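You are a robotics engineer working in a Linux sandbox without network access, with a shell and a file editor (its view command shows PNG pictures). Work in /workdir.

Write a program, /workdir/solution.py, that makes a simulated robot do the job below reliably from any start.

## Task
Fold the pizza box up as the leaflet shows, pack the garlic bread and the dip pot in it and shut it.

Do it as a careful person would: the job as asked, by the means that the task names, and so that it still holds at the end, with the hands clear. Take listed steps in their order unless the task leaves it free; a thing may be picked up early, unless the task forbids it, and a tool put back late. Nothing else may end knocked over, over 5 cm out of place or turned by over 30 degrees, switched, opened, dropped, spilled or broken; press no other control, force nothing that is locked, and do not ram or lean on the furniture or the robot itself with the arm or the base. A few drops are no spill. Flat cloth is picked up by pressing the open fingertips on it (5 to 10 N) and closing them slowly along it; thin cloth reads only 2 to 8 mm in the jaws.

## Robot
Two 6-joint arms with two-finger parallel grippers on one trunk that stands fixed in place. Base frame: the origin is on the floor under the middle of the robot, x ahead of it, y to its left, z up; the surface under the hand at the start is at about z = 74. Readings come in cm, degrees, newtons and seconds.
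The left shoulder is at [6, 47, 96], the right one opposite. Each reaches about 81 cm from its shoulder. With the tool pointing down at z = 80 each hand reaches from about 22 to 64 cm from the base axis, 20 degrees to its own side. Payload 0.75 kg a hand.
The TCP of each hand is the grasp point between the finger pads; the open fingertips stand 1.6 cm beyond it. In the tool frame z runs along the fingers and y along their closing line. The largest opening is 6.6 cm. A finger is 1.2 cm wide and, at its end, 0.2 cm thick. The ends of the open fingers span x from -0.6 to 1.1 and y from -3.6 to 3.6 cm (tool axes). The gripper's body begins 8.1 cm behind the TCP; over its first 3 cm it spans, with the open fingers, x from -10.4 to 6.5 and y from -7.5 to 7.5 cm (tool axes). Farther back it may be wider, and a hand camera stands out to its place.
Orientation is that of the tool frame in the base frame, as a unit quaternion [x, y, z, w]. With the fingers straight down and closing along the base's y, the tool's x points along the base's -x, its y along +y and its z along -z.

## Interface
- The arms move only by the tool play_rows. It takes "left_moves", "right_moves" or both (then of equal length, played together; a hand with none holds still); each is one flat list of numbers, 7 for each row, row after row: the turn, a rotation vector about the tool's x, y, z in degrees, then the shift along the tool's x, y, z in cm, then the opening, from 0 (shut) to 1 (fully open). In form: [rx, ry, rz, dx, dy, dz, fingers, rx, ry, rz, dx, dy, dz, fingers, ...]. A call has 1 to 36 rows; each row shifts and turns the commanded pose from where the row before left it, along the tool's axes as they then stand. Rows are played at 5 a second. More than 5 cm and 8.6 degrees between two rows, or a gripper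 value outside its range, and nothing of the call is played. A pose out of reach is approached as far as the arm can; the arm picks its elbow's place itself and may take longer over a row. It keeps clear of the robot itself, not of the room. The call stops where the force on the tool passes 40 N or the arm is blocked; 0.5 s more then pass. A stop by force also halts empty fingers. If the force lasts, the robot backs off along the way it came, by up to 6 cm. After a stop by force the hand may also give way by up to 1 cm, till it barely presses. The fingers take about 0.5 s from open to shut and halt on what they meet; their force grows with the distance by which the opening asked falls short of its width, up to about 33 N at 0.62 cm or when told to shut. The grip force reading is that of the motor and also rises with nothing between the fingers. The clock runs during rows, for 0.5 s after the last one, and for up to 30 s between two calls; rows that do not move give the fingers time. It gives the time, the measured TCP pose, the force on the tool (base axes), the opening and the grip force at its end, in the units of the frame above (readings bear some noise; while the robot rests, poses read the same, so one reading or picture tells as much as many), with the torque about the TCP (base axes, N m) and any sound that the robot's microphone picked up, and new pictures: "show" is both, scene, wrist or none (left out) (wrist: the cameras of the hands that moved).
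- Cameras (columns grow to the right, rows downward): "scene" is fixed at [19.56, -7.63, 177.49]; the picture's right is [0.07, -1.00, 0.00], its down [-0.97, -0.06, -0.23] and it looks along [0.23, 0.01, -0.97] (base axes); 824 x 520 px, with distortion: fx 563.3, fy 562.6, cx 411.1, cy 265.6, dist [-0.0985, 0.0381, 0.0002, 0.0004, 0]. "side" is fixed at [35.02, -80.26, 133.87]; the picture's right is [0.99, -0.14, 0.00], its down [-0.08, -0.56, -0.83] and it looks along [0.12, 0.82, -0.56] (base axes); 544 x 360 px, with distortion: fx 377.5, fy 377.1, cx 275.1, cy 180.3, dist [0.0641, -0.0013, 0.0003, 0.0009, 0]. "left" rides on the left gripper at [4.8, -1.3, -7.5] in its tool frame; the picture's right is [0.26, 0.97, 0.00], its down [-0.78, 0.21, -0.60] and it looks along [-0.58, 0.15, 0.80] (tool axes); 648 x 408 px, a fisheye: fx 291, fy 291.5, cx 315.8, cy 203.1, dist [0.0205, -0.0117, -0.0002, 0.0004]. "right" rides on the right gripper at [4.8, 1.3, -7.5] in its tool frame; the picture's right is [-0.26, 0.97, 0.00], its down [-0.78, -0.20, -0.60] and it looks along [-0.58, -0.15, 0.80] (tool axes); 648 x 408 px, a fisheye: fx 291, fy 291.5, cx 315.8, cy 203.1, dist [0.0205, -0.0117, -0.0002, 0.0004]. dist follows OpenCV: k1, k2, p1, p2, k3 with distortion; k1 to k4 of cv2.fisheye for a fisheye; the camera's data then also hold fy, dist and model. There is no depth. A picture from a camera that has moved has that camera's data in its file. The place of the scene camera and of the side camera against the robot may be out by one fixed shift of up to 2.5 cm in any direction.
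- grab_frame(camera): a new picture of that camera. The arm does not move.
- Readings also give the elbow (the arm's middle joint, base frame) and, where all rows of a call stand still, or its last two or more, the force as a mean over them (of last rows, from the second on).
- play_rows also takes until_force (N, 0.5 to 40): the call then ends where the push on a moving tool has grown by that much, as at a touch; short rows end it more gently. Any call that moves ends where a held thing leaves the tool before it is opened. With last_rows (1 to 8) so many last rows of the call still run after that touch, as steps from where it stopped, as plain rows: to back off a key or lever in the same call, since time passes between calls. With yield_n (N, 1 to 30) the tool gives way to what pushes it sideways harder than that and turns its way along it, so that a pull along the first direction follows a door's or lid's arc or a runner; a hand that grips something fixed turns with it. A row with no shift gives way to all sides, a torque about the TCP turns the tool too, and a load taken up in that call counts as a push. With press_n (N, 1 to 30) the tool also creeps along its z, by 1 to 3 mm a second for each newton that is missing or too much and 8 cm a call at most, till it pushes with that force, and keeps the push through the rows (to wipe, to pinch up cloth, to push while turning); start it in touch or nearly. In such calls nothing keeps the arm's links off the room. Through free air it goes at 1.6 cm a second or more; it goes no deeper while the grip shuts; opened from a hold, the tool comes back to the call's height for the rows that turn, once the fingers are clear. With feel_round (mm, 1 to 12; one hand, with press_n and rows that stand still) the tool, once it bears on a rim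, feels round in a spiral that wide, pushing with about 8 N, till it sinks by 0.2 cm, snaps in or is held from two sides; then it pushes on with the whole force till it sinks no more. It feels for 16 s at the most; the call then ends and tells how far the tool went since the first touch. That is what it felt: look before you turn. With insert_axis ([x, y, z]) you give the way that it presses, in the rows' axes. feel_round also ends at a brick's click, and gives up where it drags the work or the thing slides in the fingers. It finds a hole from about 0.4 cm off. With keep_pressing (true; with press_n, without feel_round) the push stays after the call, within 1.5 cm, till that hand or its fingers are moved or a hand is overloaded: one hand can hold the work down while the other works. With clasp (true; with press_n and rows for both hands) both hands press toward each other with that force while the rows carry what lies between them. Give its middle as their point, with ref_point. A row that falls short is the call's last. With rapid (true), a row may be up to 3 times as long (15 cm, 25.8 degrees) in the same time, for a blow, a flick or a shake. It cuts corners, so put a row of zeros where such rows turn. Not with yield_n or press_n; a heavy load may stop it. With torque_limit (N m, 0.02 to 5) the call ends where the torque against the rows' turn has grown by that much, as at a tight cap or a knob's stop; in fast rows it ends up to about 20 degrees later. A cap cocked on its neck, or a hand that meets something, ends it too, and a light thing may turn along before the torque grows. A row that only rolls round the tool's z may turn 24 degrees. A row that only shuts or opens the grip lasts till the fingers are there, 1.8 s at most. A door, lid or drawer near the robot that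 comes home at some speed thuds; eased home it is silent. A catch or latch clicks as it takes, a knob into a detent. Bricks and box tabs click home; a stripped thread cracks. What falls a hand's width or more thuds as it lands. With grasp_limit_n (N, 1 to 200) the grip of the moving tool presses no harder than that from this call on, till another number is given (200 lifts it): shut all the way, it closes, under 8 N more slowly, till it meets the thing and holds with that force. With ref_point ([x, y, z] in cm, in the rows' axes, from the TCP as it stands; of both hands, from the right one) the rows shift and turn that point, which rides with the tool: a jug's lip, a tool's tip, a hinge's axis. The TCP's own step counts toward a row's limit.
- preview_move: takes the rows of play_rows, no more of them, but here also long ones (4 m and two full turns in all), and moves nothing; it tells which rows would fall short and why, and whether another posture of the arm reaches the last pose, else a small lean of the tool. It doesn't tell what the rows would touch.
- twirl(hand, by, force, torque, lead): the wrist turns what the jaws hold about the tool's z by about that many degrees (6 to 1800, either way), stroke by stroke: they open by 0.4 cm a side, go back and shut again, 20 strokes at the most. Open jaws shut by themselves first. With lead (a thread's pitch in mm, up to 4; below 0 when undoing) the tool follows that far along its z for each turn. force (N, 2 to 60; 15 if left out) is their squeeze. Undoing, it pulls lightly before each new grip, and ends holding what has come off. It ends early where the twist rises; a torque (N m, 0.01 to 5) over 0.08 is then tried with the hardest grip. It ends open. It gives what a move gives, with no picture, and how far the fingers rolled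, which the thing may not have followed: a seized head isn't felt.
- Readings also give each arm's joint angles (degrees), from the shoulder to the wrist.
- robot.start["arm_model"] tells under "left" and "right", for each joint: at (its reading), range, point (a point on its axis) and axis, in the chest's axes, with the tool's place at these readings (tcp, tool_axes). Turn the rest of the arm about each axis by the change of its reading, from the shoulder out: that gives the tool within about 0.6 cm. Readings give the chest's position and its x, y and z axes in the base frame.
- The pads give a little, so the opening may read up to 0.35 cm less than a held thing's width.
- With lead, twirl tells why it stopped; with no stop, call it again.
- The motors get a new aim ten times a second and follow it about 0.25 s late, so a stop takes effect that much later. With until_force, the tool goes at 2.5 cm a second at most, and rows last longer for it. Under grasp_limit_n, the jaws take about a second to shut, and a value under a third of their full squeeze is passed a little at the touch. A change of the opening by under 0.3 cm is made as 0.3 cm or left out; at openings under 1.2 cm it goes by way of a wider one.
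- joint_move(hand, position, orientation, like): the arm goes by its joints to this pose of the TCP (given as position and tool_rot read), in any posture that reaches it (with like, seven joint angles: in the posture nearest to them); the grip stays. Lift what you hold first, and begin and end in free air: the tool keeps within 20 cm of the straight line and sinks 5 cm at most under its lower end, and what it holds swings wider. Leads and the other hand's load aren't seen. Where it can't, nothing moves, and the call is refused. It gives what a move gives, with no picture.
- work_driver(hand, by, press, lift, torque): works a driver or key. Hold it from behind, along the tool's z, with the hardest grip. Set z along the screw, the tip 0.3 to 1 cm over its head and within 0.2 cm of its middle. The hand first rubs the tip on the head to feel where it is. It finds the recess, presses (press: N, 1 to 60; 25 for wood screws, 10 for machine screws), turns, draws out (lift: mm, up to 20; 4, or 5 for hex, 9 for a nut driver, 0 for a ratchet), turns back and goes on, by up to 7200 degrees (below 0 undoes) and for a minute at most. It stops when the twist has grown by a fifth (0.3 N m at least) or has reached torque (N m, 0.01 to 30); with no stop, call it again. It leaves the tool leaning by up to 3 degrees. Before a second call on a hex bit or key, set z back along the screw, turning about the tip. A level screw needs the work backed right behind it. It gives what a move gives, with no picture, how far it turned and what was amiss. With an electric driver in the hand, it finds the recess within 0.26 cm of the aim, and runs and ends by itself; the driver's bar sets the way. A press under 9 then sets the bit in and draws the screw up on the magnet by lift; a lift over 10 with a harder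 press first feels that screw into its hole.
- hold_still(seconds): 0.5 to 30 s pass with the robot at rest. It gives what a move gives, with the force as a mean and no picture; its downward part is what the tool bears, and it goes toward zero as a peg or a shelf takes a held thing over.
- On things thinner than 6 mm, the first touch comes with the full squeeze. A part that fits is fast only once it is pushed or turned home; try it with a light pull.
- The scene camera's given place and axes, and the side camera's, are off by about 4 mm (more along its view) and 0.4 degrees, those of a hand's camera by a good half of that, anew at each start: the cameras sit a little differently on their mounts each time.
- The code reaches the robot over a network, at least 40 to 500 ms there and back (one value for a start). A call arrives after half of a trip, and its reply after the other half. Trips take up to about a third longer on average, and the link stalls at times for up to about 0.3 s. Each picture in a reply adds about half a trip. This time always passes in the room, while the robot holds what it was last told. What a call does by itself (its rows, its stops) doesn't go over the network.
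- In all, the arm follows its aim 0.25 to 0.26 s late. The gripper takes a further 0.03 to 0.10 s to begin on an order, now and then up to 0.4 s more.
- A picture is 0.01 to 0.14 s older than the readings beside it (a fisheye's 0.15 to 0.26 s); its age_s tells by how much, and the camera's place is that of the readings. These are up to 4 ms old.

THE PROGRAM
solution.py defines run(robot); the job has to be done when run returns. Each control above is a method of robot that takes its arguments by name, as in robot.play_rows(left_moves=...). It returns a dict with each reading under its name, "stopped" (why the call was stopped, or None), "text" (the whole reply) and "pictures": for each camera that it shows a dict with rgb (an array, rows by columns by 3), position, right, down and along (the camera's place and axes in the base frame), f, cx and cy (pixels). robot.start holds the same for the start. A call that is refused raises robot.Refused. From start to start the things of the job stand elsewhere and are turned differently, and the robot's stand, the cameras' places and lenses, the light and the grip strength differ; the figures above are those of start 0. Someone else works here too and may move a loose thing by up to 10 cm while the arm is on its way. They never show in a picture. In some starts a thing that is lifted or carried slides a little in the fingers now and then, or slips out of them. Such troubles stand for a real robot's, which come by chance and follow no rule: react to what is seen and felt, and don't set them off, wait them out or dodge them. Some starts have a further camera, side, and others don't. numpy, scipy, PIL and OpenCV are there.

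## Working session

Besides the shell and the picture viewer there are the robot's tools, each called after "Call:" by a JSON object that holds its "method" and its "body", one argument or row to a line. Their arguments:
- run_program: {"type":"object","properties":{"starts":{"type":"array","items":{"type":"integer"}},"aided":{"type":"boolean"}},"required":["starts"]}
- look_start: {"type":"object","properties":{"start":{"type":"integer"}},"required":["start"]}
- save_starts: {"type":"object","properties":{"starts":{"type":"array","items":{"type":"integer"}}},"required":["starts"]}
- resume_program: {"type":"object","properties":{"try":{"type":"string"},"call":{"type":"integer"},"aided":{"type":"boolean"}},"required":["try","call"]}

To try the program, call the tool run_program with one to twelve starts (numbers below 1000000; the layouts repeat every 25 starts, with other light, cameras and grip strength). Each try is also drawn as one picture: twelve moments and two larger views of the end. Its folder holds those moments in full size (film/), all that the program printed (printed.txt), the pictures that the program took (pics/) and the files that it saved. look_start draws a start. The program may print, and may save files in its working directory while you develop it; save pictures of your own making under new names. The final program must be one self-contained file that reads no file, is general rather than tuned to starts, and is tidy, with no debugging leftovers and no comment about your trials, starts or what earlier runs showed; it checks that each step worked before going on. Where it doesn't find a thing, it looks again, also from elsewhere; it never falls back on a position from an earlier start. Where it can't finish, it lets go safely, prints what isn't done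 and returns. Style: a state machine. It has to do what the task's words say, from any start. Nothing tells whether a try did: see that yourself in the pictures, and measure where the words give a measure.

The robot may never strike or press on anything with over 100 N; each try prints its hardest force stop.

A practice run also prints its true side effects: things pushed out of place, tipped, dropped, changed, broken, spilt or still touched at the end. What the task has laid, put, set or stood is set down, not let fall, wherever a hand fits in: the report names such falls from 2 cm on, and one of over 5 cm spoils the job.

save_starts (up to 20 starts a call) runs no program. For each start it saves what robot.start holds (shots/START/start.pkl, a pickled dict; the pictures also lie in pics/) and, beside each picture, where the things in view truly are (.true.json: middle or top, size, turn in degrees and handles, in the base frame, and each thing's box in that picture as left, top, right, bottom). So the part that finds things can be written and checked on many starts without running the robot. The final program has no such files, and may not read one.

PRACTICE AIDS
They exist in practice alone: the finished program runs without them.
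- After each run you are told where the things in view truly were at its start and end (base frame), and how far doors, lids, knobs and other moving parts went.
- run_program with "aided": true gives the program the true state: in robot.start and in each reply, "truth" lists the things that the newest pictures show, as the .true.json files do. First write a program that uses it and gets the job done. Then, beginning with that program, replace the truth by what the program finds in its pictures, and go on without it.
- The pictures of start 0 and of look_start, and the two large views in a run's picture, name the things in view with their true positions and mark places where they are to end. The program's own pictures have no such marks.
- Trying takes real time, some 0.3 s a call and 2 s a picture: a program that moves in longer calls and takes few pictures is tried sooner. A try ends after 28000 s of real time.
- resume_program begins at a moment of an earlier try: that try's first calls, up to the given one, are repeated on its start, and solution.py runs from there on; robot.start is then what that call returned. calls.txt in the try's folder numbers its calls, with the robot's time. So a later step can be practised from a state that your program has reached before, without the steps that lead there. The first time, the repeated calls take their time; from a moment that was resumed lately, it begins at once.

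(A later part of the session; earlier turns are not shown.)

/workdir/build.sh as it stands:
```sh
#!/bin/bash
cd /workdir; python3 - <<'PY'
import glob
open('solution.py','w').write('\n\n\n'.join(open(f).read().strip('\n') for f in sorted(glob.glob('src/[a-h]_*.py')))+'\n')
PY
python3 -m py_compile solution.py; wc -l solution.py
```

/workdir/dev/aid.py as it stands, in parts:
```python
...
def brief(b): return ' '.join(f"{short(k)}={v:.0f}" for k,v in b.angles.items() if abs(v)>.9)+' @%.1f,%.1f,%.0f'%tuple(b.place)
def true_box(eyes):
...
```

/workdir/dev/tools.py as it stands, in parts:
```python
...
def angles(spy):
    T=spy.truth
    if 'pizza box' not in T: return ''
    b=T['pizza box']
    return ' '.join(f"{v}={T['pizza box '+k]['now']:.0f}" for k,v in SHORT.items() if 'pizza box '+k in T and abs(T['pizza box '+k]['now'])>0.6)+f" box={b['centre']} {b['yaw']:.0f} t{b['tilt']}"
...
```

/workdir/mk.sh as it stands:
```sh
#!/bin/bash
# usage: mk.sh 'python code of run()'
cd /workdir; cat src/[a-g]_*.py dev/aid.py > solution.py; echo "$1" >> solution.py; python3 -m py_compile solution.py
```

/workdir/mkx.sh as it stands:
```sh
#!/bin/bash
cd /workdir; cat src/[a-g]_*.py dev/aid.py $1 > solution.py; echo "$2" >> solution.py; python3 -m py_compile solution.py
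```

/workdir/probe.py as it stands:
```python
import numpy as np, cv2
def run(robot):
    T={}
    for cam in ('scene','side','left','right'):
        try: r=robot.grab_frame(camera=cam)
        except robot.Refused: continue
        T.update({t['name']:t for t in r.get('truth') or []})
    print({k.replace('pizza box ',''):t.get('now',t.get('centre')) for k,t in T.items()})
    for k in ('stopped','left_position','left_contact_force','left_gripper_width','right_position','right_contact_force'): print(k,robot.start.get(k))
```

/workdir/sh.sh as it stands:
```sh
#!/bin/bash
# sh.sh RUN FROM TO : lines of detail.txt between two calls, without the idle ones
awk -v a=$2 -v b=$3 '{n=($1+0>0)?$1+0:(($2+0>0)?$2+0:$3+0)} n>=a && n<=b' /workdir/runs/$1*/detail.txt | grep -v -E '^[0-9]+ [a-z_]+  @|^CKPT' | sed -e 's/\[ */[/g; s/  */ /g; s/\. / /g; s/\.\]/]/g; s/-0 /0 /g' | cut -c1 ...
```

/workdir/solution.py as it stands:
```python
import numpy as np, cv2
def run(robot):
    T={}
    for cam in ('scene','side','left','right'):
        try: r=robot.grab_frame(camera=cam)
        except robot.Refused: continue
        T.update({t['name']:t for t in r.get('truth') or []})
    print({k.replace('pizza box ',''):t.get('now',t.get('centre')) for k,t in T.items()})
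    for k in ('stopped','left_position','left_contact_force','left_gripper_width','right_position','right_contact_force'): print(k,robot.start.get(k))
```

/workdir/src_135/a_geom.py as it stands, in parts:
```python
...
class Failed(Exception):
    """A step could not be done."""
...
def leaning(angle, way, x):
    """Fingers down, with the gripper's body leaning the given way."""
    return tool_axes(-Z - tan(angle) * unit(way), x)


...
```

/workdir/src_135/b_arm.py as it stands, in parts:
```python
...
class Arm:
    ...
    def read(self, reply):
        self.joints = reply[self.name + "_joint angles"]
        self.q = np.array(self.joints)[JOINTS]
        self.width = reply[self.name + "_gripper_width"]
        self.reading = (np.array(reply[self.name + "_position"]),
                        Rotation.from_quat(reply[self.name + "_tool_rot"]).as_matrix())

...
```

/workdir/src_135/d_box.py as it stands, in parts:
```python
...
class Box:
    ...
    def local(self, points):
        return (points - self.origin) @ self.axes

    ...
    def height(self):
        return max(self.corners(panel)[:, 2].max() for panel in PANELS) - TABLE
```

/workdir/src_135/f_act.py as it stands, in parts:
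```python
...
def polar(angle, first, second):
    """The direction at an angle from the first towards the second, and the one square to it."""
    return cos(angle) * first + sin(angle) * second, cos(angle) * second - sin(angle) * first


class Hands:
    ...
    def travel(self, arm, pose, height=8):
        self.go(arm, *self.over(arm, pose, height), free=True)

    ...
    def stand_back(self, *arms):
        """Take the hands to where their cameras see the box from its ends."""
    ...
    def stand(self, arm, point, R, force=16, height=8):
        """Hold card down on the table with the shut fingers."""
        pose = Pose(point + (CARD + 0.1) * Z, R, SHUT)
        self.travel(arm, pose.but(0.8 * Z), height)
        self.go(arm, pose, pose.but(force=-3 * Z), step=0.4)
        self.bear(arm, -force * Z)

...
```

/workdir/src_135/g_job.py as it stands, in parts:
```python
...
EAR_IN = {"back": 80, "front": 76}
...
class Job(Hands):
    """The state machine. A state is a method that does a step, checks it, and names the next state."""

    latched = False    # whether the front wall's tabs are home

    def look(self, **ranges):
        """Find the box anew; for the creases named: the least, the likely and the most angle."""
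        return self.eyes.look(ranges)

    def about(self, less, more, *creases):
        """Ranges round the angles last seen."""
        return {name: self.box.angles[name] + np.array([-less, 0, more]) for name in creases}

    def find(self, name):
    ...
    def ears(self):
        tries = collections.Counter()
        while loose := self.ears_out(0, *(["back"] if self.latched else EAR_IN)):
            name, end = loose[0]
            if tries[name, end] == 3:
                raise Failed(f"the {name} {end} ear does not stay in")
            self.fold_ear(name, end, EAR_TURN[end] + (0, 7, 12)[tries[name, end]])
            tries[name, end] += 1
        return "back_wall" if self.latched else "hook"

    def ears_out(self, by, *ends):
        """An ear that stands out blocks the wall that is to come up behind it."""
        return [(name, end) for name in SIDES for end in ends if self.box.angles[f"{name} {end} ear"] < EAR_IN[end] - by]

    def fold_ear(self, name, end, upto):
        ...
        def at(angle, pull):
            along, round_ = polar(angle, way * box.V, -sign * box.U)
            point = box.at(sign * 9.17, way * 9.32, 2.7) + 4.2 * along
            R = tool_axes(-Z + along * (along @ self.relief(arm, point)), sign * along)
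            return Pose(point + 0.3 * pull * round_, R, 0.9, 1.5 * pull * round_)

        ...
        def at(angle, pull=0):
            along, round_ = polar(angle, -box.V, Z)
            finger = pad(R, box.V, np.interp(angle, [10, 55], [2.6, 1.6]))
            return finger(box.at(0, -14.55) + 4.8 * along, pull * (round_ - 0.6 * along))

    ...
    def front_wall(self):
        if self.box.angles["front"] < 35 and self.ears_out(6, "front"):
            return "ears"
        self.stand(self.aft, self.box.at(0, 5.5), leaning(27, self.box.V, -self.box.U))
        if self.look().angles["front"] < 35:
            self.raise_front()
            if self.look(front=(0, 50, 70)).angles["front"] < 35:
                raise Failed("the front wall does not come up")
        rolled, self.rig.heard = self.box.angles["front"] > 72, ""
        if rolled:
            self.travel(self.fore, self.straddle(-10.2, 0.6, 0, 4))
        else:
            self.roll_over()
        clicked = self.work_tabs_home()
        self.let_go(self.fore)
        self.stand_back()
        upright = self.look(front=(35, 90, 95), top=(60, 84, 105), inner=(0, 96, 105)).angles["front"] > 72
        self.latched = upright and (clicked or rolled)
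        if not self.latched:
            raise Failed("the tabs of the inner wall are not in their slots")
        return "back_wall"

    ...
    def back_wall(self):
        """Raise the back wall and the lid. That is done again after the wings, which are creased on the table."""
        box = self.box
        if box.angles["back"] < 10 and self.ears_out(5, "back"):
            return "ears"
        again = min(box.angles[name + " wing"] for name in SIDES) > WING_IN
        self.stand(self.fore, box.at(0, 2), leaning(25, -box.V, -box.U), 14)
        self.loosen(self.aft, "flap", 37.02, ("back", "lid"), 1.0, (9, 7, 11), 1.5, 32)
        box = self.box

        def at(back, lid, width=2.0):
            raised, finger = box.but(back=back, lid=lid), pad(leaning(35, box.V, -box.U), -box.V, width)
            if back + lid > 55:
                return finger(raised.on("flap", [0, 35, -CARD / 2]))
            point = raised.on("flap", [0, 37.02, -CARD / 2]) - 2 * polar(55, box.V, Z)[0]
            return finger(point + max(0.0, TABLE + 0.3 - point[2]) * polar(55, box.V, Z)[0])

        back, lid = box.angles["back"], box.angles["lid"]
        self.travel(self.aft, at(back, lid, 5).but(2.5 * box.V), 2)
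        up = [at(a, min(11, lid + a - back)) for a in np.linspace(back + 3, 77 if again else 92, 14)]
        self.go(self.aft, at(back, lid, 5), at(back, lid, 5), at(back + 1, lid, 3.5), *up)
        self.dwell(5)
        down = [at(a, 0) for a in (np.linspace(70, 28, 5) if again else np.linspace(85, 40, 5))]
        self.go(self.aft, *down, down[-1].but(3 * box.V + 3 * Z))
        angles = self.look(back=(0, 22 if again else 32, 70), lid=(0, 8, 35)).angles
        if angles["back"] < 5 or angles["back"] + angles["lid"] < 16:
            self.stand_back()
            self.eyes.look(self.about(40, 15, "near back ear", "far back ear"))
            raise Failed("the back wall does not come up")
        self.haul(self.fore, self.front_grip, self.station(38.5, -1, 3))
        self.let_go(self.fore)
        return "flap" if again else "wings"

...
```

```bash
cd /workdir && python3 - <<'PY'
def sub(path, pairs):
    s=open(path).read()
    for a,b in pairs:
        assert s.count(a)==1,(path,a,s.count(a))
        s=s.replace(a,b)
    open(path,'w').write(s)
sub('src/g_job.py',[
("""    latched = False    # whether the front wall's tabs are home
""","""    latched = False    # whether the front wall's tabs are home
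    ear_limit = 85     # how far in the back ears must stand before the back wall is lifted
"""),
("""        while loose := self.ears_out(0, *(["back"] if self.latched else EAR_IN)):
""","""        while loose := self.ears_out(**({"back": self.ear_limit} if self.latched else EAR_IN)):
"""),
("""    def ears_out(self, by, *ends):
        \"\"\"An ear that stands out blocks the wall that is to come up behind it.\"\"\"
        return [(name, end) for name in SIDES for end in ends if self.box.angles[f"{name} {end} ear"] < EAR_IN[end] - by]
""","""    def ears_out(self, **limits):
        \"\"\"An ear that stands out blocks the wall that is to come up behind it.\"\"\"
        return [(name, end) for name in SIDES for end, limit in limits.items() if self.box.angles[f"{name} {end} ear"] < limit]
"""),
("""self.ears_out(6, "front")""","""self.ears_out(front=70)"""),
("""self.ears_out(5, "back")""","""self.ears_out(back=self.ear_limit)"""),
("""        if angles["back"] < 5 or angles["back"] + angles["lid"] < 16:
            self.stand_back()
            self.eyes.look(self.about(40, 15, "near back ear", "far back ear"))
            raise Failed("the back wall does not come up")
""","""        if angles["back"] < (9 if again else 15) or angles["back"] + angles["lid"] < 16:
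            self.ear_limit = max(85, min(self.ear_limit + 1.5, 88))
            self.stand_back()
            self.look(**self.about(40, 15, "near back ear", "far back ear"))
            raise Failed("the back wall does not come up")
        self.ear_limit = EAR_IN["back"]
"""),
])
PY
grep -n "CKPT back_wall" runs/113_start16/detail.txt runs/122_start4/detail.txt runs/120_start2/detail.txt runs/129_start8/detail.txt; sed -n 376,394p runs/136_start134/calls.txt | awk '{printf "%s:%s:%s ", $1,$2,substr($4,1,1)} END{print ""}'
./mk.sh 'def run(robot):
 job=load(robot,"137_start134","back_wall"); job.rig.robot.n=387
 job.rig.robot.truth.update({t["name"]:t for t in robot.start.get("truth") or []})
 job.rig.take(robot.start); job.rig.relax(); job.stand_back()
 job.eyes.expect(np.r_[np.array([35.4,3.5])+job.eyes.shift,-1],1)
 job.look(**job.about(40,15,"near back ear","far back ear")); print(brief(job.box))
 job.run("back_wall")'
```

```text
runs/113_start16/detail.txt:203:CKPT back_wall 345
runs/113_start16/detail.txt:281:CKPT back_wall2 470
runs/122_start4/detail.txt:323:CKPT back_wall 545
runs/122_start4/detail.txt:402:CKPT back_wall2 669
runs/120_start2/detail.txt:282:CKPT back_wall 463
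runs/120_start2/detail.txt:361:CKPT back_wall2 589
runs/129_start8/detail.txt:221:CKPT back_wall 347
runs/129_start8/detail.txt:312:CKPT back_wall2 484
376:651.6:p 377:653.5:p 378:654.9:p 379:656.8:p 380:658.7:p 381:659.9:p 382:661.8:p 383:666.2:p 384:666.5:g 385:667.0:g 386:667.4:g 387:667.8:g 388:673.2:p 389:674.6:p 390:675.9:p 391:676.2:g 392:676.6:g 393:676.9:g 394:677.4:g 
```

Call:
{"method": "resume_program", "body": {
  "try": "136_start134",
  "call": 387,
  "aided": true
}}

```text
start 134: the program ran to its end; ended at 1224 s after 295 calls; force stops 1, the hardest at 40 N; side effects: none; picture: runs/142_start134/film.png
truly, at the start (base frame, cm): pizza box middle [42.1, -0.1, 74.1], turned 7.0 degrees; garlic bread middle [64.8, 45.7, 75.2], turned 167.0 degrees; pizza box inside top [42.1, 0.0, 74.3], turned 7.0 degrees; dip pot middle [50.8, -39.4, 75.1], turned 18.0 degrees; pizza box left back ear middle [29.1, 10.4, 74.1], turned to 0.0 degrees (shut 90.0, open 0.0); pizza box left side middle [30.6, -1.6, 74.1], turned to 0.0 degrees (shut 90.0, open 0.0); pizza box left front ear middle [32.1, -13.7, 74.1], turned to -0.0 degrees (shut 90.0, open 0.0); pizza box left lid wing middle [28.6, 22.4, 74.1], turned to 0.0 degrees (shut 90.0, open 0.0); pizza box back wall middle [40.6, 11.9, 74.1], turned to -0.0 degrees (shut 90.0, open 0.0); pizza box front wall middle [43.6, -12.2, 74.1], turned to -0.0 degrees (shut 90.0, open 0.0); pizza box lid middle [39.2, 23.4, 74.1], turned to 0.0 degrees (shut 90.0, open 0.0); pizza box wall top middle [44.0, -14.9, 74.1], turned to -0.0 degrees (shut 90.0, open 0.0); pizza box inner wall middle [44.3, -17.7, 74.1], turned to 0.0 degrees (shut 90.0, open 0.0); pizza box right back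 ear middle [52.1, 13.3, 74.1], turned to 0.0 degrees (shut 90.0, open 0.0); pizza box lid flap middle [37.8, 34.5, 74.1], turned to 0.0 degrees (shut 90.0, open 0.0); pizza box right lid wing middle [49.7, 25.0, 74.1], turned to 0.0 degrees (shut 90.0, open 0.0)
truly, at the end (base frame, cm): pizza box middle [38.1, -1.1, 74.1], turned 3.0 degrees; pizza box inside top [38.1, -0.9, 74.3], turned 3.0 degrees; pizza box wall top middle [38.6, -10.4, 79.0], turned to 93.3 degrees (shut 90.0, open 0.0); pizza box front wall middle [38.6, -10.8, 76.6], turned to 89.4 degrees (shut 90.0, open 0.0); pizza box inner wall middle [38.5, -10.1, 76.6], turned to 86.1 degrees (shut 90.0, open 0.0); pizza box lid flap middle [38.5, -9.6, 76.4], turned to 85.0 degrees (shut 90.0, open 0.0); pizza box back wall middle [37.6, 8.6, 76.6], turned to 87.6 degrees (shut 90.0, open 0.0); pizza box left side middle [28.9, -1.6, 76.6], turned to 90.1 degrees (shut 90.0, open 0.0); pizza box left lid wing middle [29.7, -1.1, 76.8], turned to 101.2 degrees (shut 90.0, open 0.0); pizza box lid middle [38.0, -0.4, 78.7], turned to 94.5 degrees (shut 90.0, open 0.0); pizza box right lid wing middle [46.4, -0.2, 76.8], turned to 101.1 degrees (shut 90.0, open 0.0); pizza box right side middle [47.2, -0.6, 76.6], turned to 90.5 degrees (shut 90.0, open 0.0)
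truly, parts that move: pizza box left back ear turns from 90 (shut) to 0 (open) degrees: 0 at the start, 0 to 90.1 on the way, 89.4 at the end; pizza box left side turns from 90 (shut) to 0 (open) degrees: 0 at the start, 0 to 90.6 on the way, 90.1 at the end; pizza box left front ear turns from 90 (shut) to 0 (open) degrees: -0 at the start, -0 to 95.1 on the way, 89.6 at the end; pizza box left lid wing turns from 90 (shut) to 0 (open) degrees: 0 at the start, 0 to 172 on the way, 101.2 at the end; pizza box back wall turns from 90 (shut) to 0 (open) degrees: -0 at the start, -0.3 to 90.5 on the way, 87.6 at the end; pizza box front wall turns from 90 (shut) to 0 (open) degrees: -0 at the start, -0 to 90.7 on the way, 89.4 at the end; pizza box lid turns from 90 (shut) to 0 (open) degrees: 0 at the start, 0 to 94.5 on the way, 94.5 at the end; pizza box wall top turns from 90 (shut) to 0 (open) degrees: -0 at the start, -0 to 98.4 on the way, 93.3 at the end
front=88 top=90 inner=101 ns=89 nfe=86 nbe=88 fs=90 ffe=85 fbe=81 @35.1,3.5,-0
back_wall 394  | fbe=80
ears 394 F | fbe=91
back_wall 412 p4 | back=28 lid=8
wings 445 F F | back=0 nw=47 fw=38
crease_wings 492 S ! S S | top=92 inner=87 nw=102 fw=102
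back_wall 559  | back=20
flap 578 F | back=15 flap=58
pack 593  | 
shut 645  | back=88 lid=94 flap=85
The box is folded, packed and shut.
```

```bash
cd /workdir && python3 - <<'PY'
s=open('src/g_job.py').read()
a="self.ear_limit = max(85, min(self.ear_limit + 1.5, 88))"
assert a in s
s=s.replace(a,"self.ear_limit = np.clip(self.ear_limit + 1.5, 85, 88)")
open('src/g_job.py','w').write(s)
PY
sed -n 690,745p runs/136_start134/calls.txt | awk '{printf "%s:%s:%s ", $1,$2,substr($4,1,1)} END{print ""}'
```

```text
690:1185.5:g 691:1185.9:g 692:1186.3:g 693:1186.7:g 694:1192.5:p 695:1192.8:g 696:1193.3:g 697:1193.7:g 698:1194.1:g 699:1195.9:j 700:1196.9:j 701:1198.7:p 702:1200.5:p 703:1202.0:p 704:1202.3:g 705:1202.8:g 706:1203.3:g 707:1203.7:g 708:1209.6:p 709:1211.0:p 710:1212.2:p 711:1212.4:g 712:1212.8:g 713:1213.2:g 714:1213.6:g 715:1217.4:p 716:1221.6:p 717:1227.4:h 718:1230.6:p 719:1230.8:g 720:1231.2:g 721:1231.7:g 722:1232.1:g 723:1238.1:p 724:1238.4:g 725:1238.9:g 726:1239.3:g 727:1239.8:g 728:1241.7:j 729:1242.7:j 730:1244.5:p 731:1246.3:p 732:1247.9:p 733:1248.1:g 734:1248.6:g 735:1249.0:g 736:1249.4:g 737:1255.2:p 738:1256.7:p 739:1257.9:p 740:1258.1:g 741:1258.5:g 742:1258.9:g 743:1259.3:g 744:1263.2:p 745:1267.4:p 
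```

```bash
cd /workdir && ./mk.sh 'def run(robot):
 job=load(robot,"137_start134","back_wall2"); job.rig.robot.n=707
 job.rig.robot.truth.update({t["name"]:t for t in robot.start.get("truth") or []})
 job.rig.take(robot.start); job.rig.relax(); job.stand_back()
 for cam in job.rig.cameras: job.rig.robot.grab_frame(camera=cam)
 job.eyes.box=true_box(job.eyes); job.eyes.box=job.eyes.box.but(far_back_ear=87); print(brief(job.box))
 job.ear_limit=80
 job.run("back_wall")'
```

```text
(no output)
```

Call:
{"method": "resume_program", "body": {
  "try": "136_start134",
  "call": 707,
  "aided": true
}}

```text
start 134: the program ran to its end; ended at 1526 s after 172 calls; force stops 0; side effects: none; picture: runs/143_start134/film.png
truly, at the start (base frame, cm): pizza box middle [42.1, -0.1, 74.1], turned 7.0 degrees; garlic bread middle [64.8, 45.7, 75.2], turned 167.0 degrees; pizza box inside top [42.1, 0.0, 74.3], turned 7.0 degrees; dip pot middle [50.8, -39.4, 75.1], turned 18.0 degrees; pizza box left back ear middle [29.1, 10.4, 74.1], turned to 0.0 degrees (shut 90.0, open 0.0); pizza box left side middle [30.6, -1.6, 74.1], turned to 0.0 degrees (shut 90.0, open 0.0); pizza box left front ear middle [32.1, -13.7, 74.1], turned to -0.0 degrees (shut 90.0, open 0.0); pizza box left lid wing middle [28.6, 22.4, 74.1], turned to 0.0 degrees (shut 90.0, open 0.0); pizza box back wall middle [40.6, 11.9, 74.1], turned to -0.0 degrees (shut 90.0, open 0.0); pizza box front wall middle [43.6, -12.2, 74.1], turned to -0.0 degrees (shut 90.0, open 0.0); pizza box lid middle [39.2, 23.4, 74.1], turned to 0.0 degrees (shut 90.0, open 0.0); pizza box wall top middle [44.0, -14.9, 74.1], turned to -0.0 degrees (shut 90.0, open 0.0); pizza box inner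 wall middle [44.3, -17.7, 74.1], turned to 0.0 degrees (shut 90.0, open 0.0); pizza box right back ear middle [52.1, 13.3, 74.1], turned to 0.0 degrees (shut 90.0, open 0.0); pizza box lid flap middle [37.8, 34.5, 74.1], turned to 0.0 degrees (shut 90.0, open 0.0); pizza box right lid wing middle [49.7, 25.0, 74.1], turned to 0.0 degrees (shut 90.0, open 0.0)
truly, at the end (base frame, cm): pizza box middle [34.3, -0.1, 74.1], turned -13.0 degrees; garlic bread middle [64.8, 45.7, 75.2], turned 167.0 degrees; pizza box inside top [34.3, 0.1, 74.3], turned -13.0 degrees; dip pot middle [56.9, -48.9, 75.1], turned 18.0 degrees; pizza box left lid wing middle [31.6, 24.4, 78.7], turned to 101.7 degrees (shut 90.0, open 0.0); pizza box lid flap middle [42.2, 33.1, 79.9], turned to 1.1 degrees (shut 90.0, open 0.0); pizza box wall top middle [32.1, -9.2, 79.1], turned to 89.8 degrees (shut 90.0, open 0.0); pizza box lid middle [39.7, 22.7, 76.8], turned to 14.1 degrees (shut 90.0, open 0.0); pizza box front wall middle [32.0, -9.5, 76.6], turned to 89.4 degrees (shut 90.0, open 0.0); pizza box inner wall middle [32.2, -8.8, 76.6], turned to 89.4 degrees (shut 90.0, open 0.0); pizza box left back ear middle [30.2, 10.6, 76.6], turned to 88.2 degrees (shut 90.0, open 0.0); pizza box right lid wing middle [47.7, 20.5, 78.7], turned to 101.8 degrees (shut 90.0, open 0.0); pizza box back wall middle [37.1, 11.7, 74.2], turned to 1.9 degrees (shut 90.0, open 0.0); pizza box left side middle [25.4, 2.1, 76.6], turned to 90.1 degrees (shut 90.0, open 0.0); pizza box right back ear middle [42.7, 7.5, 76.6], turned to 90.7 degrees (shut 90.0, open 0.0); pizza box right side middle [43.2, -2.2, 76.6], turned to 89.2 degrees (shut 90.0, open 0.0)
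truly, parts that move: pizza box left back ear turns from 90 (shut) to 0 (open) degrees: 0 at the start, 0 to 88.6 on the way, 88.2 at the end; pizza box left side turns from 90 (shut) to 0 (open) degrees: 0 at the start, 0 to 90.2 on the way, 90.1 at the end; pizza box left front ear turns from 90 (shut) to 0 (open) degrees: -0 at the start, -0 to 89.6 on the way, 89.6 at the end; pizza box left lid wing turns from 90 (shut) to 0 (open) degrees: 0 at the start, 0 to 172 on the way, 101.7 at the end; pizza box back wall turns from 90 (shut) to 0 (open) degrees: -0 at the start, -0 to 7.1 on the way, 1.9 at the end; pizza box front wall turns from 90 (shut) to 0 (open) degrees: -0 at the start, -0 to 89.5 on the way, 89.4 at the end; pizza box lid turns from 90 (shut) to 0 (open) degrees: 0 at the start, 0 to 23.1 on the way, 14.1 at the end; pizza box wall top turns from 90 (shut) to 0 (open) degrees: -0 at the start, -0 to 89.8 on the way, 89.8 at the end
front=89 top=89 inner=90 back=2 lid=13 flap=1 ns=90 nfe=90 nbe=88 nw=102 fs=89 ffe=90 fbe=87 fw=102 @35.0,2.1,-1
back_wall 714  | lid=14 fbe=82
Setback in raising the back wall: the back wall does not come up.
back_wall 743  | 
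ears 743 F | fbe=88
back_wall 761  | 
Setback in raising the back wall: the back wall does not come up.
back_wall 790  | 
Setback in raising the back wall: the back wall does not come up.
back_wall 819  | 
ears 819 F F | 
back_wall 855  | 
Setback in raising the back wall: the back wall does not come up.
Not done: raising the back wall; turning the wings in; creasing the wings; turning the flap in; packing the garlic bread and the dip pot; shutting the lid.
```

```bash
cd /workdir && ./build.sh
./sh.sh 143_start134 707 800; echo; grep -E "back_wall|dwelt" runs/142_start134/detail.txt | sed -e 's/\[ */[/g; s/  */ /g' | cut -c1-150 | head -30
```

```text
2013 solution.py
710 stand_back lid=13 fbe=82 @35.0,2.1,-1
716 stand r[0.3 -0.1 0.1] F14 d51p37 @35.2,2.4,-0
721 LOOK loosen [-0.02 0.14 0.1] 
722 back_wall lid=12 flap=1 @35.2,2.4,-0
723 back_wall l[-0.1 0 0 ] F13 d42p57 w2.0 @35.2,2.4,-0
725 back_wall l[-0.1 -0.2 -0.2] F11 d32p60 w2.0 @35.2,2.4,-0
729 LOOK back_wall [-0.04 0.13 0.1] 
730 stand_back lid=14 @34.9,1.8,-1
734 LOOK back_wall [-0.07 0.07 0.3] 
737 withdraw l[0.1 -0.1 -0.4] F10 d30p56 @34.9,1.8,-1
738 withdraw r[0 0 0.1] F9 d32p57 @34.9,1.8,-1
743 LOOK look_again [-0.08 0.07 0.3] 
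745 haul r[0 -0.1 -0.4] F9 d50p41 w0.2 @34.9,1.8,-1
750 LOOK fold_ear [-0.09 0.17 0.2] 
752 fork l[-0.2 -0.7 0.4] F28 d56p67 w0.8 fbe=148 @35.0,-0.2,-13
754 fork l[-0.1 -0.1 -0.3] F20 d49p47 w2.2 fbe=88 @34.7,-0.2,-11
755 fold_ear l[0 -0.1 -0.4] F9 d49p54 w2.2 @34.7,-0.2,-11
756 let_go r[0.2 0.1 0.2] F9 d46p37 w3.0 back=2 @34.7,-0.2,-11
761 LOOK fold_ear [0.00 0.02 0.3] nfe=90-5 ffe=90+4
763 stand r[0.1 0.1 0.1] F20 d49p30 @34.8,0.0,-11
768 LOOK loosen [0.00 0.11 0.3] 
770 back_wall l[0 0.3 -0.2] F15 d47p65 w2.0 @34.8,0.0,-11
772 back_wall l[-0.1 -0.2 0 ] F9 d39p67 w2.0 @34.8,0.0,-11
776 LOOK back_wall [0.00 0.11 0.1] lid=13-3
781 LOOK back_wall [-0.04 0.01 0.2] 
784 withdraw l[0 -0.3 -0.2] F10 d30p56 @34.6,-0.5,-11
785 withdraw r[0.1 0.1 -0.1] F9 d32p57 @34.6,-0.5,-11
790 LOOK look_again [-0.04 0.03 0.2] 
792 stand r[0.4 0.1 0 ] F15 d48p29 @34.6,-0.5,-11
797 LOOK loosen [-0.04 0.12 0.1] 
799 back_wall l[0 0 -0.2] F15 d47p65 w2.0 @34.6,-0.5,-11

CKPT back_wall2 394
404 dwelt @34.8,-0.4,-12
CKPT back_wall3 412
431 back_wall @34.5,-0.3,-11
435 back_wall l[0.3 -0. 0.5] F17 d50p63 w2.0 back=78 lid=26 flap=2 @34.5,-0.4,-11
436 dwelt back=81 lid=24 @34.5,-0.4,-11
437 back_wall l[0.2 -0.1 0.4] F9 d41p71 w1.9 back=34 lid=9 @34.5,-0.4,-11
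441 LOOK back_wall [-0.01 0.10 -0.2] top=82+8
459 dwelt @38.1,-0.6,6
476 dwelt @38.3,-0.7,4
487 dwelt @38.3,-0.7,4
506 dwelt @35.5,-28.9,-12
529 dwelt @35.6,-28.9,-12
549 dwelt @35.7,-29.2,-13
CKPT back_wall4 559
567 back_wall back=3 @35.6,2.5,-1
568 back_wall l[0.2 0.2 -0.2] F13 d43p57 w1.8 back=69 lid=20 @35.7,2.4,-1
569 dwelt @35.7,2.4,-1
570 back_wall l[-0. -0.2 0. ] F9 d32p61 w1.8 back=20 lid=6 @35.7,2.4,-1
574 LOOK back_wall [-0.10 0.15 0.4] inner=87+12
586 dwelt @38.5,-0.8,3
674 dwelt @38.2,-1.4,3
678 dwelt @38.2,-1.4,3
```

```bash
cd /workdir && python3 - <<'PY'
s=open('src/g_job.py').read()
a="self.travel(self.aft, at(back, lid, 5).but(2.5 * box.V), 2)"
assert a in s
s=s.replace(a,"self.travel(self.aft, at(back, lid, 5).but(2.5 * box.V), box.height() + 3)")
open('src/g_job.py','w').write(s)
PY
./mk.sh 'def run(robot):
 job=load(robot,"137_start134","back_wall2"); job.rig.robot.n=707
 job.rig.robot.truth.update({t["name"]:t for t in robot.start.get("truth") or []})
 job.rig.take(robot.start); job.rig.relax(); job.stand_back()
 for cam in job.rig.cameras: job.rig.robot.grab_frame(camera=cam)
 job.eyes.box=true_box(job.eyes); job.eyes.box=job.eyes.box.but(far_back_ear=87); print(brief(job.box))
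 job.ear_limit=80
 job.run("back_wall")'
```

```text
(no output)
```

Call:
{"method": "resume_program", "body": {
  "try": "136_start134",
  "call": 707,
  "aided": true
}}

```text
start 134: the program ran to its end; ended at 1480 s after 154 calls; force stops 0; side effects: none; picture: runs/144_start134/film.png
truly, at the start (base frame, cm): pizza box middle [42.1, -0.1, 74.1], turned 7.0 degrees; garlic bread middle [64.8, 45.7, 75.2], turned 167.0 degrees; pizza box inside top [42.1, 0.0, 74.3], turned 7.0 degrees; dip pot middle [50.8, -39.4, 75.1], turned 18.0 degrees; pizza box left back ear middle [29.1, 10.4, 74.1], turned to 0.0 degrees (shut 90.0, open 0.0); pizza box left side middle [30.6, -1.6, 74.1], turned to 0.0 degrees (shut 90.0, open 0.0); pizza box left front ear middle [32.1, -13.7, 74.1], turned to -0.0 degrees (shut 90.0, open 0.0); pizza box left lid wing middle [28.6, 22.4, 74.1], turned to 0.0 degrees (shut 90.0, open 0.0); pizza box back wall middle [40.6, 11.9, 74.1], turned to -0.0 degrees (shut 90.0, open 0.0); pizza box front wall middle [43.6, -12.2, 74.1], turned to -0.0 degrees (shut 90.0, open 0.0); pizza box lid middle [39.2, 23.4, 74.1], turned to 0.0 degrees (shut 90.0, open 0.0); pizza box wall top middle [44.0, -14.9, 74.1], turned to -0.0 degrees (shut 90.0, open 0.0); pizza box inner wall middle [44.3, -17.7, 74.1], turned to 0.0 degrees (shut 90.0, open 0.0); pizza box right back ear middle [52.1, 13.3, 74.1], turned to 0.0 degrees (shut 90.0, open 0.0); pizza box lid flap middle [37.8, 34.5, 74.1], turned to 0.0 degrees (shut 90.0, open 0.0); pizza box right lid wing middle [49.7, 25.0, 74.1], turned to 0.0 degrees (shut 90.0, open 0.0)
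truly, at the end (base frame, cm): pizza box middle [34.2, -0.1, 74.1], turned -12.0 degrees; garlic bread middle [64.8, 45.7, 75.2], turned 167.0 degrees; pizza box inside top [34.3, 0.0, 74.3], turned -12.0 degrees; dip pot middle [56.9, -48.9, 75.1], turned 18.0 degrees; pizza box left lid wing middle [31.0, 24.2, 78.8], turned to 101.7 degrees (shut 90.0, open 0.0); pizza box lid flap middle [41.5, 33.1, 80.2], turned to 1.2 degrees (shut 90.0, open 0.0); pizza box lid middle [39.2, 22.7, 76.9], turned to 14.6 degrees (shut 90.0, open 0.0); pizza box wall top middle [32.2, -9.3, 79.1], turned to 89.2 degrees (shut 90.0, open 0.0); pizza box front wall middle [32.2, -9.6, 76.6], turned to 89.4 degrees (shut 90.0, open 0.0); pizza box inner wall middle [32.3, -8.9, 76.6], turned to 90.0 degrees (shut 90.0, open 0.0); pizza box left back ear middle [30.0, 10.4, 76.6], turned to 88.2 degrees (shut 90.0, open 0.0); pizza box right lid wing middle [47.3, 20.7, 78.8], turned to 101.8 degrees (shut 90.0, open 0.0); pizza box back wall middle [36.8, 11.7, 74.2], turned to 2.0 degrees (shut 90.0, open 0.0); pizza box right back ear middle [42.5, 7.6, 76.6], turned to 90.4 degrees (shut 90.0, open 0.0); pizza box left side middle [25.3, 1.8, 76.6], turned to 90.1 degrees (shut 90.0, open 0.0); pizza box right side middle [43.2, -2.1, 76.6], turned to 89.2 degrees (shut 90.0, open 0.0)
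truly, parts that move: pizza box left back ear turns from 90 (shut) to 0 (open) degrees: 0 at the start, 0 to 88.2 on the way, 88.2 at the end; pizza box left side turns from 90 (shut) to 0 (open) degrees: 0 at the start, 0 to 90.1 on the way, 90.1 at the end; pizza box left front ear turns from 90 (shut) to 0 (open) degrees: -0 at the start, -0 to 89.6 on the way, 89.6 at the end; pizza box left lid wing turns from 90 (shut) to 0 (open) degrees: 0 at the start, 0 to 101.9 on the way, 101.7 at the end; pizza box back wall turns from 90 (shut) to 0 (open) degrees: -0 at the start, -0 to 2.5 on the way, 2 at the end; pizza box front wall turns from 90 (shut) to 0 (open) degrees: -0 at the start, -0 to 89.4 on the way, 89.4 at the end; pizza box lid turns from 90 (shut) to 0 (open) degrees: 0 at the start, 0 to 15 on the way, 14.6 at the end; pizza box wall top turns from 90 (shut) to 0 (open) degrees: -0 at the start, -0 to 89.2 on the way, 89.2 at the end
front=89 top=89 inner=90 back=2 lid=13 flap=1 ns=90 nfe=90 nbe=88 nw=102 fs=89 ffe=90 fbe=87 fw=102 @35.0,2.1,-1
back_wall 714  | lid=14 fbe=82
Setback in raising the back wall: the back wall does not come up.
back_wall 743  | 
ears 743 F | fbe=88
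back_wall 761  | 
Setback in raising the back wall: the back wall does not come up.
back_wall 790  | 
Setback in raising the back wall: the back wall does not come up.
back_wall 819  | 
ears 819 F | 
back_wall 837  | 
Setback in raising the back wall: the back wall does not come up.
Not done: raising the back wall; turning the wings in; creasing the wings; turning the flap in; packing the garlic bread and the dip pot; shutting the lid.
```

```bash
cd /workdir; ./sh.sh 144_start134 714 735; cat > dev/exp_lift.py <<'EOF'
def lift_steps(self):
    self.stand(self.fore, self.box.at(0, 2), leaning(25, -self.box.V, -self.box.U), 14)
    box = self.look(); print(brief(box))
    def at(back, lid, width=2.0):
        raised, finger = box.but(back=back, lid=lid), pad(leaning(35, box.V, -box.U), -box.V, width)
        if back + lid > 55:
            return finger(raised.on("flap", [0, 35, -CARD / 2]))
        point = raised.on("flap", [0, 37.02, -CARD / 2]) - 2 * polar(55, box.V, Z)[0]
        return finger(point + max(0.0, TABLE + 0.3 - point[2]) * polar(55, box.V, Z)[0])
    back, lid = box.angles["back"], box.angles["lid"]
    ims=[]
    def snap():
        r=self.rig.robot.grab_frame(camera=self.aft.name); ims.append(r['pictures'][self.aft.name]['rgb'][...,::-1])
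        self.rig.robot.grab_frame(camera='scene')
        t=true_box(self.eyes); print(t.local(self.aft.now().tip), 'w%.1f'%self.aft.width,'edge', t.local(t.on("flap",[0,37.02,0])), 'back %.0f lid %.0f flap %.0f'%tuple(t.angles[k] for k in('back','lid','flap')))
    self.travel(self.aft, at(back, lid, 5).but(2.5 * box.V), box.height()+3); snap()
    self.go(self.aft, at(back, lid, 5), at(back, lid, 5)); snap()
    self.go(self.aft, at(back + 1, lid, 3.5)); snap()
    for a in np.linspace(back + 3, 77, 14)[:3]:
        self.go(self.aft, at(a, min(11, lid + a - back))); snap()
    cv2.imwrite('steps.png',np.vstack([np.hstack(ims[:3]),np.hstack(ims[3:6])]))
EOF
./mkx.sh dev/exp_lift.py 'def run(robot):
 job=load(robot,"137_start134","back_wall2"); job.rig.robot.n=707
 job.rig.robot.truth.update({t["name"]:t for t in robot.start.get("truth") or []})
 job.rig.take(robot.start); job.rig.relax(); job.stand_back()
 for cam in job.rig.cameras: job.rig.robot.grab_frame(camera=cam)
 job.eyes.box=true_box(job.eyes)
 lift_steps(job)'
```

```text
716 stand r[0.3 -0.2 0 ] F20 d51p37 @35.2,2.3,-0
721 LOOK loosen [-0.07 0.14 0.2] 
723 back_wall l[-0.1 0 -0.3] F14 d42p57 w2.0 @35.2,2.3,-0
725 back_wall l[-0.1 -0.2 -0.3] F10 d32p60 w2.0 @35.2,2.3,-0
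729 LOOK back_wall [-0.08 0.15 0.1] 
734 LOOK back_wall [-0.10 0.07 0.1] 
```

Call:
{"method": "resume_program", "body": {
  "try": "136_start134",
  "call": 707,
  "aided": true
}}

```text
start 134: the program ran to its end; ended at 1232 s after 32 calls; force stops 0; side effects: pizza box is still touched; pizza box flap is still touched; picture: runs/145_start134/film.png
truly, at the start (base frame, cm): pizza box middle [42.1, -0.1, 74.1], turned 7.0 degrees; garlic bread middle [64.8, 45.7, 75.2], turned 167.0 degrees; pizza box inside top [42.1, 0.0, 74.3], turned 7.0 degrees; dip pot middle [50.8, -39.4, 75.1], turned 18.0 degrees; pizza box left back ear middle [29.1, 10.4, 74.1], turned to 0.0 degrees (shut 90.0, open 0.0); pizza box left side middle [30.6, -1.6, 74.1], turned to 0.0 degrees (shut 90.0, open 0.0); pizza box left front ear middle [32.1, -13.7, 74.1], turned to -0.0 degrees (shut 90.0, open 0.0); pizza box left lid wing middle [28.6, 22.4, 74.1], turned to 0.0 degrees (shut 90.0, open 0.0); pizza box back wall middle [40.6, 11.9, 74.1], turned to -0.0 degrees (shut 90.0, open 0.0); pizza box front wall middle [43.6, -12.2, 74.1], turned to -0.0 degrees (shut 90.0, open 0.0); pizza box lid middle [39.2, 23.4, 74.1], turned to 0.0 degrees (shut 90.0, open 0.0); pizza box wall top middle [44.0, -14.9, 74.1], turned to -0.0 degrees (shut 90.0, open 0.0); pizza box inner wall middle [44.3, -17.7, 74.1], turned to 0.0 degrees (shut 90.0, open 0.0); pizza box right back ear middle [52.1, 13.3, 74.1], turned to 0.0 degrees (shut 90.0, open 0.0); pizza box lid flap middle [37.8, 34.5, 74.1], turned to 0.0 degrees (shut 90.0, open 0.0); pizza box right lid wing middle [49.7, 25.0, 74.1], turned to 0.0 degrees (shut 90.0, open 0.0)
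truly, at the end (base frame, cm): pizza box middle [35.1, 2.6, 74.1], turned 0.0 degrees; garlic bread middle [64.8, 45.7, 75.2], turned 167.0 degrees; pizza box inside top [35.1, 2.8, 74.3], turned 0.0 degrees; dip pot middle [56.9, -48.9, 75.1], turned 18.0 degrees; pizza box lid flap middle [35.3, 35.1, 84.3], turned to 1.2 degrees (shut 90.0, open 0.0); pizza box right side middle [44.3, 2.6, 76.6], turned to 89.1 degrees (shut 90.0, open 0.0); pizza box left side middle [25.9, 2.7, 76.6], turned to 90.1 degrees (shut 90.0, open 0.0); pizza box inner wall middle [35.0, -6.3, 76.6], turned to 90.1 degrees (shut 90.0, open 0.0); pizza box front wall middle [35.0, -7.1, 76.6], turned to 89.4 degrees (shut 90.0, open 0.0); pizza box wall top middle [35.0, -6.7, 79.1], turned to 89.1 degrees (shut 90.0, open 0.0); pizza box right back ear middle [41.6, 12.3, 76.6], turned to 82.2 degrees (shut 90.0, open 0.0); pizza box left back ear middle [28.8, 12.1, 76.6], turned to 88.2 degrees (shut 90.0, open 0.0); pizza box back wall middle [35.2, 14.7, 74.4], turned to 6.2 degrees (shut 90.0, open 0.0); pizza box right front ear middle [41.3, -6.8, 76.6], turned to 89.6 degrees (shut 90.0, open 0.0); pizza box left front ear middle [28.8, -6.7, 76.6], turned to 89.6 degrees (shut 90.0, open 0.0); pizza box lid middle [35.3, 25.3, 79.0], turned to 21.8 degrees (shut 90.0, open 0.0)
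truly, parts that move: pizza box left back ear turns from 90 (shut) to 0 (open) degrees: 0 at the start, 0 to 88.2 on the way, 88.2 at the end; pizza box left side turns from 90 (shut) to 0 (open) degrees: 0 at the start, 0 to 90.1 on the way, 90.1 at the end; pizza box left front ear turns from 90 (shut) to 0 (open) degrees: -0 at the start, -0 to 89.6 on the way, 89.6 at the end; pizza box left lid wing turns from 90 (shut) to 0 (open) degrees: 0 at the start, 0 to 101.9 on the way, 101.9 at the end; pizza box back wall turns from 90 (shut) to 0 (open) degrees: -0 at the start, -0 to 6.2 on the way, 6.2 at the end; pizza box front wall turns from 90 (shut) to 0 (open) degrees: -0 at the start, -0 to 89.4 on the way, 89.4 at the end; pizza box lid turns from 90 (shut) to 0 (open) degrees: 0 at the start, 0 to 21.8 on the way, 21.8 at the end; pizza box wall top turns from 90 (shut) to 0 (open) degrees: -0 at the start, -0 to 89.1 on the way, 89.1 at the end
front=89 top=89 inner=90 back=2 lid=13 flap=1 ns=90 nfe=90 nbe=88 nw=102 fs=89 ffe=90 fbe=82 fw=102 @35.1,2.4,-0
[-0.5 35.5  6.1] w5.0 edge [-0.  36.2  6.4] back 2 lid 14 flap 1
[-0.3 33.2  5.9] w5.0 edge [-0.  36.2  6.4] back 2 lid 14 flap 1
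[-0.4 33.5  5.9] w3.5 edge [-0.  36.   7.1] back 3 lid 14 flap 1
[-0.5 34.1  5.5] w2.0 edge [ 0.  36.1  6.8] back 2 lid 14 flap 1
[-0.1 33.6  7.8] w2.0 edge [-0.  35.4  9. ] back 4 lid 18 flap 1
[-0.1 32.6 10.4] w2.0 edge [-0.  34.3 11.3] back 6 lid 22 flap 1
```

```bash
cd /workdir && cat > dev/exp_lift.py <<'EOF'
def lift_try(self, kind):
    self.stand(self.fore, self.box.at(0, 2), leaning(25, -self.box.V, -self.box.U), 14)
    box = self.look(back=(0,2,20),lid=(0,14,30))
    def at(back, lid, width=2.0):
        raised, finger = box.but(back=back, lid=lid), pad(leaning(35, box.V, -box.U), -box.V, width)
        if back + lid > 55:
            return finger(raised.on("flap", [0, 35, -CARD / 2]))
        point = raised.on("flap", [0, 37.02, -CARD / 2]) - 2 * polar(55, box.V, Z)[0]
        return finger(point + max(0.0, TABLE + 0.3 - point[2]) * polar(55, box.V, Z)[0])
    back, lid = box.angles["back"], box.angles["lid"]
    def snap(tag):
        self.rig.robot.grab_frame(camera='scene')
        t=true_box(self.eyes); print(tag,t.local(self.aft.now().tip), 'w%.1f'%self.aft.width,'edge', t.local(t.on("flap",[0,37.02,0])), 'back %.0f lid %.0f flap %.0f'%tuple(t.angles[k] for k in('back','lid','flap')))
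    self.travel(self.aft, at(back, lid, 5).but(2.5 * box.V), box.height()+3)
    up=[at(a, min(11, lid + a - back)) for a in np.linspace(back + 3, 77, 14)][:3]
    entry=[at(back, lid, 5), at(back, lid, 5), at(back + 1, lid, 3.5)]
    if kind=='orig': self.go(self.aft,*entry,*up)
    if kind=='slow': self.go(self.aft,*entry,*up,step=1)
    if kind=='dwell': self.go(self.aft,*entry,at(back + 1, lid, 3.5),up[0],up[0],up[0],*up[1:])
    if kind=='split': self.go(self.aft,*entry); self.go(self.aft,*up)
    if kind=='split2': self.go(self.aft,*entry[:2]); self.go(self.aft,entry[2],*up)
    snap(kind)
    self.go(self.aft, at(back,lid), at(back,lid,5).but(3*box.V)); self.stand_back()
EOF
./mkx.sh dev/exp_lift.py 'def run(robot):
 job=load(robot,"137_start134","back_wall2"); job.rig.robot.n=707
 job.rig.robot.truth.update({t["name"]:t for t in robot.start.get("truth") or []})
 job.rig.take(robot.start); job.rig.relax(); job.stand_back()
 for cam in job.rig.cameras: job.rig.robot.grab_frame(camera=cam)
 job.eyes.box=true_box(job.eyes)
 for k in ("orig","dwell","split","split2","slow","orig"): lift_try(job,k)'
```

```text
(no output)
```

Call:
{"method": "resume_program", "body": {
  "try": "136_start134",
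  "call": 707,
  "aided": true
}}

```text
start 134: the program ran to its end; ended at 1344 s after 81 calls; force stops 0; side effects: none; picture: runs/146_start134/film.png
truly, at the start (base frame, cm): pizza box middle [42.1, -0.1, 74.1], turned 7.0 degrees; garlic bread middle [64.8, 45.7, 75.2], turned 167.0 degrees; pizza box inside top [42.1, 0.0, 74.3], turned 7.0 degrees; dip pot middle [50.8, -39.4, 75.1], turned 18.0 degrees; pizza box left back ear middle [29.1, 10.4, 74.1], turned to 0.0 degrees (shut 90.0, open 0.0); pizza box left side middle [30.6, -1.6, 74.1], turned to 0.0 degrees (shut 90.0, open 0.0); pizza box left front ear middle [32.1, -13.7, 74.1], turned to -0.0 degrees (shut 90.0, open 0.0); pizza box left lid wing middle [28.6, 22.4, 74.1], turned to 0.0 degrees (shut 90.0, open 0.0); pizza box back wall middle [40.6, 11.9, 74.1], turned to -0.0 degrees (shut 90.0, open 0.0); pizza box front wall middle [43.6, -12.2, 74.1], turned to -0.0 degrees (shut 90.0, open 0.0); pizza box lid middle [39.2, 23.4, 74.1], turned to 0.0 degrees (shut 90.0, open 0.0); pizza box wall top middle [44.0, -14.9, 74.1], turned to -0.0 degrees (shut 90.0, open 0.0); pizza box inner wall middle [44.3, -17.7, 74.1], turned to 0.0 degrees (shut 90.0, open 0.0); pizza box right back ear middle [52.1, 13.3, 74.1], turned to 0.0 degrees (shut 90.0, open 0.0); pizza box lid flap middle [37.8, 34.5, 74.1], turned to 0.0 degrees (shut 90.0, open 0.0); pizza box right lid wing middle [49.7, 25.0, 74.1], turned to 0.0 degrees (shut 90.0, open 0.0)
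truly, at the end (base frame, cm): pizza box middle [33.8, 0.3, 74.1], turned -1.0 degrees; garlic bread middle [64.8, 45.7, 75.2], turned 167.0 degrees; pizza box inside top [33.8, 0.5, 74.3], turned -1.0 degrees; dip pot middle [56.9, -48.9, 75.1], turned 18.0 degrees; pizza box lid flap middle [34.4, 33.5, 82.6], turned to 1.2 degrees (shut 90.0, open 0.0); pizza box left lid wing middle [25.9, 23.0, 80.0], turned to 101.8 degrees (shut 90.0, open 0.0); pizza box lid middle [34.2, 23.3, 78.1], turned to 18.7 degrees (shut 90.0, open 0.0); pizza box right lid wing middle [42.5, 22.7, 80.0], turned to 101.9 degrees (shut 90.0, open 0.0); pizza box wall top middle [33.6, -9.1, 79.1], turned to 89.1 degrees (shut 90.0, open 0.0); pizza box front wall middle [33.6, -9.4, 76.6], turned to 89.4 degrees (shut 90.0, open 0.0); pizza box inner wall middle [33.6, -8.7, 76.6], turned to 90.1 degrees (shut 90.0, open 0.0); pizza box left back ear middle [27.6, 9.8, 76.6], turned to 88.2 degrees (shut 90.0, open 0.0); pizza box back wall middle [34.0, 12.4, 74.3], turned to 4.5 degrees (shut 90.0, open 0.0); pizza box right back ear middle [40.4, 9.9, 76.6], turned to 82.2 degrees (shut 90.0, open 0.0); pizza box left side middle [24.6, 0.5, 76.6], turned to 90.1 degrees (shut 90.0, open 0.0); pizza box right side middle [43.0, 0.1, 76.6], turned to 89.1 degrees (shut 90.0, open 0.0)
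truly, parts that move: pizza box left back ear turns from 90 (shut) to 0 (open) degrees: 0 at the start, 0 to 88.2 on the way, 88.2 at the end; pizza box left side turns from 90 (shut) to 0 (open) degrees: 0 at the start, 0 to 90.1 on the way, 90.1 at the end; pizza box left front ear turns from 90 (shut) to 0 (open) degrees: -0 at the start, -0 to -0 on the way, -0 at the end; pizza box left lid wing turns from 90 (shut) to 0 (open) degrees: 0 at the start, 0 to 101.9 on the way, 101.8 at the end; pizza box back wall turns from 90 (shut) to 0 (open) degrees: -0 at the start, -0 to 7 on the way, 4.5 at the end; pizza box front wall turns from 90 (shut) to 0 (open) degrees: -0 at the start, -0 to 89.4 on the way, 89.4 at the end; pizza box lid turns from 90 (shut) to 0 (open) degrees: 0 at the start, 0 to 23.4 on the way, 18.7 at the end; pizza box wall top turns from 90 (shut) to 0 (open) degrees: -0 at the start, -0 to 89.1 on the way, 89.1 at the end
orig [-0.1 32.5 10.3] w2.0 edge [-0.  34.3 11.3] back 6 lid 22 flap 1
dwell [-0.3 32.4 11.1] w2.0 edge [ 0.  34.  11.9] back 7 lid 23 flap 1
split [-0.2 32.4 10.9] w2.0 edge [ 0.  34.  11.8] back 7 lid 23 flap 1
split2 [-0.1 32.3 11.1] w2.0 edge [ 0. 34. 12.] back 7 lid 23 flap 1
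slow [-0.1 32.3 11.4] w2.0 edge [ 0.  33.9 12.1] back 7 lid 23 flap 1
orig [-0.1 32.2 11.4] w2.0 edge [ 0.  33.9 12.2] back 7 lid 23 flap 1
```

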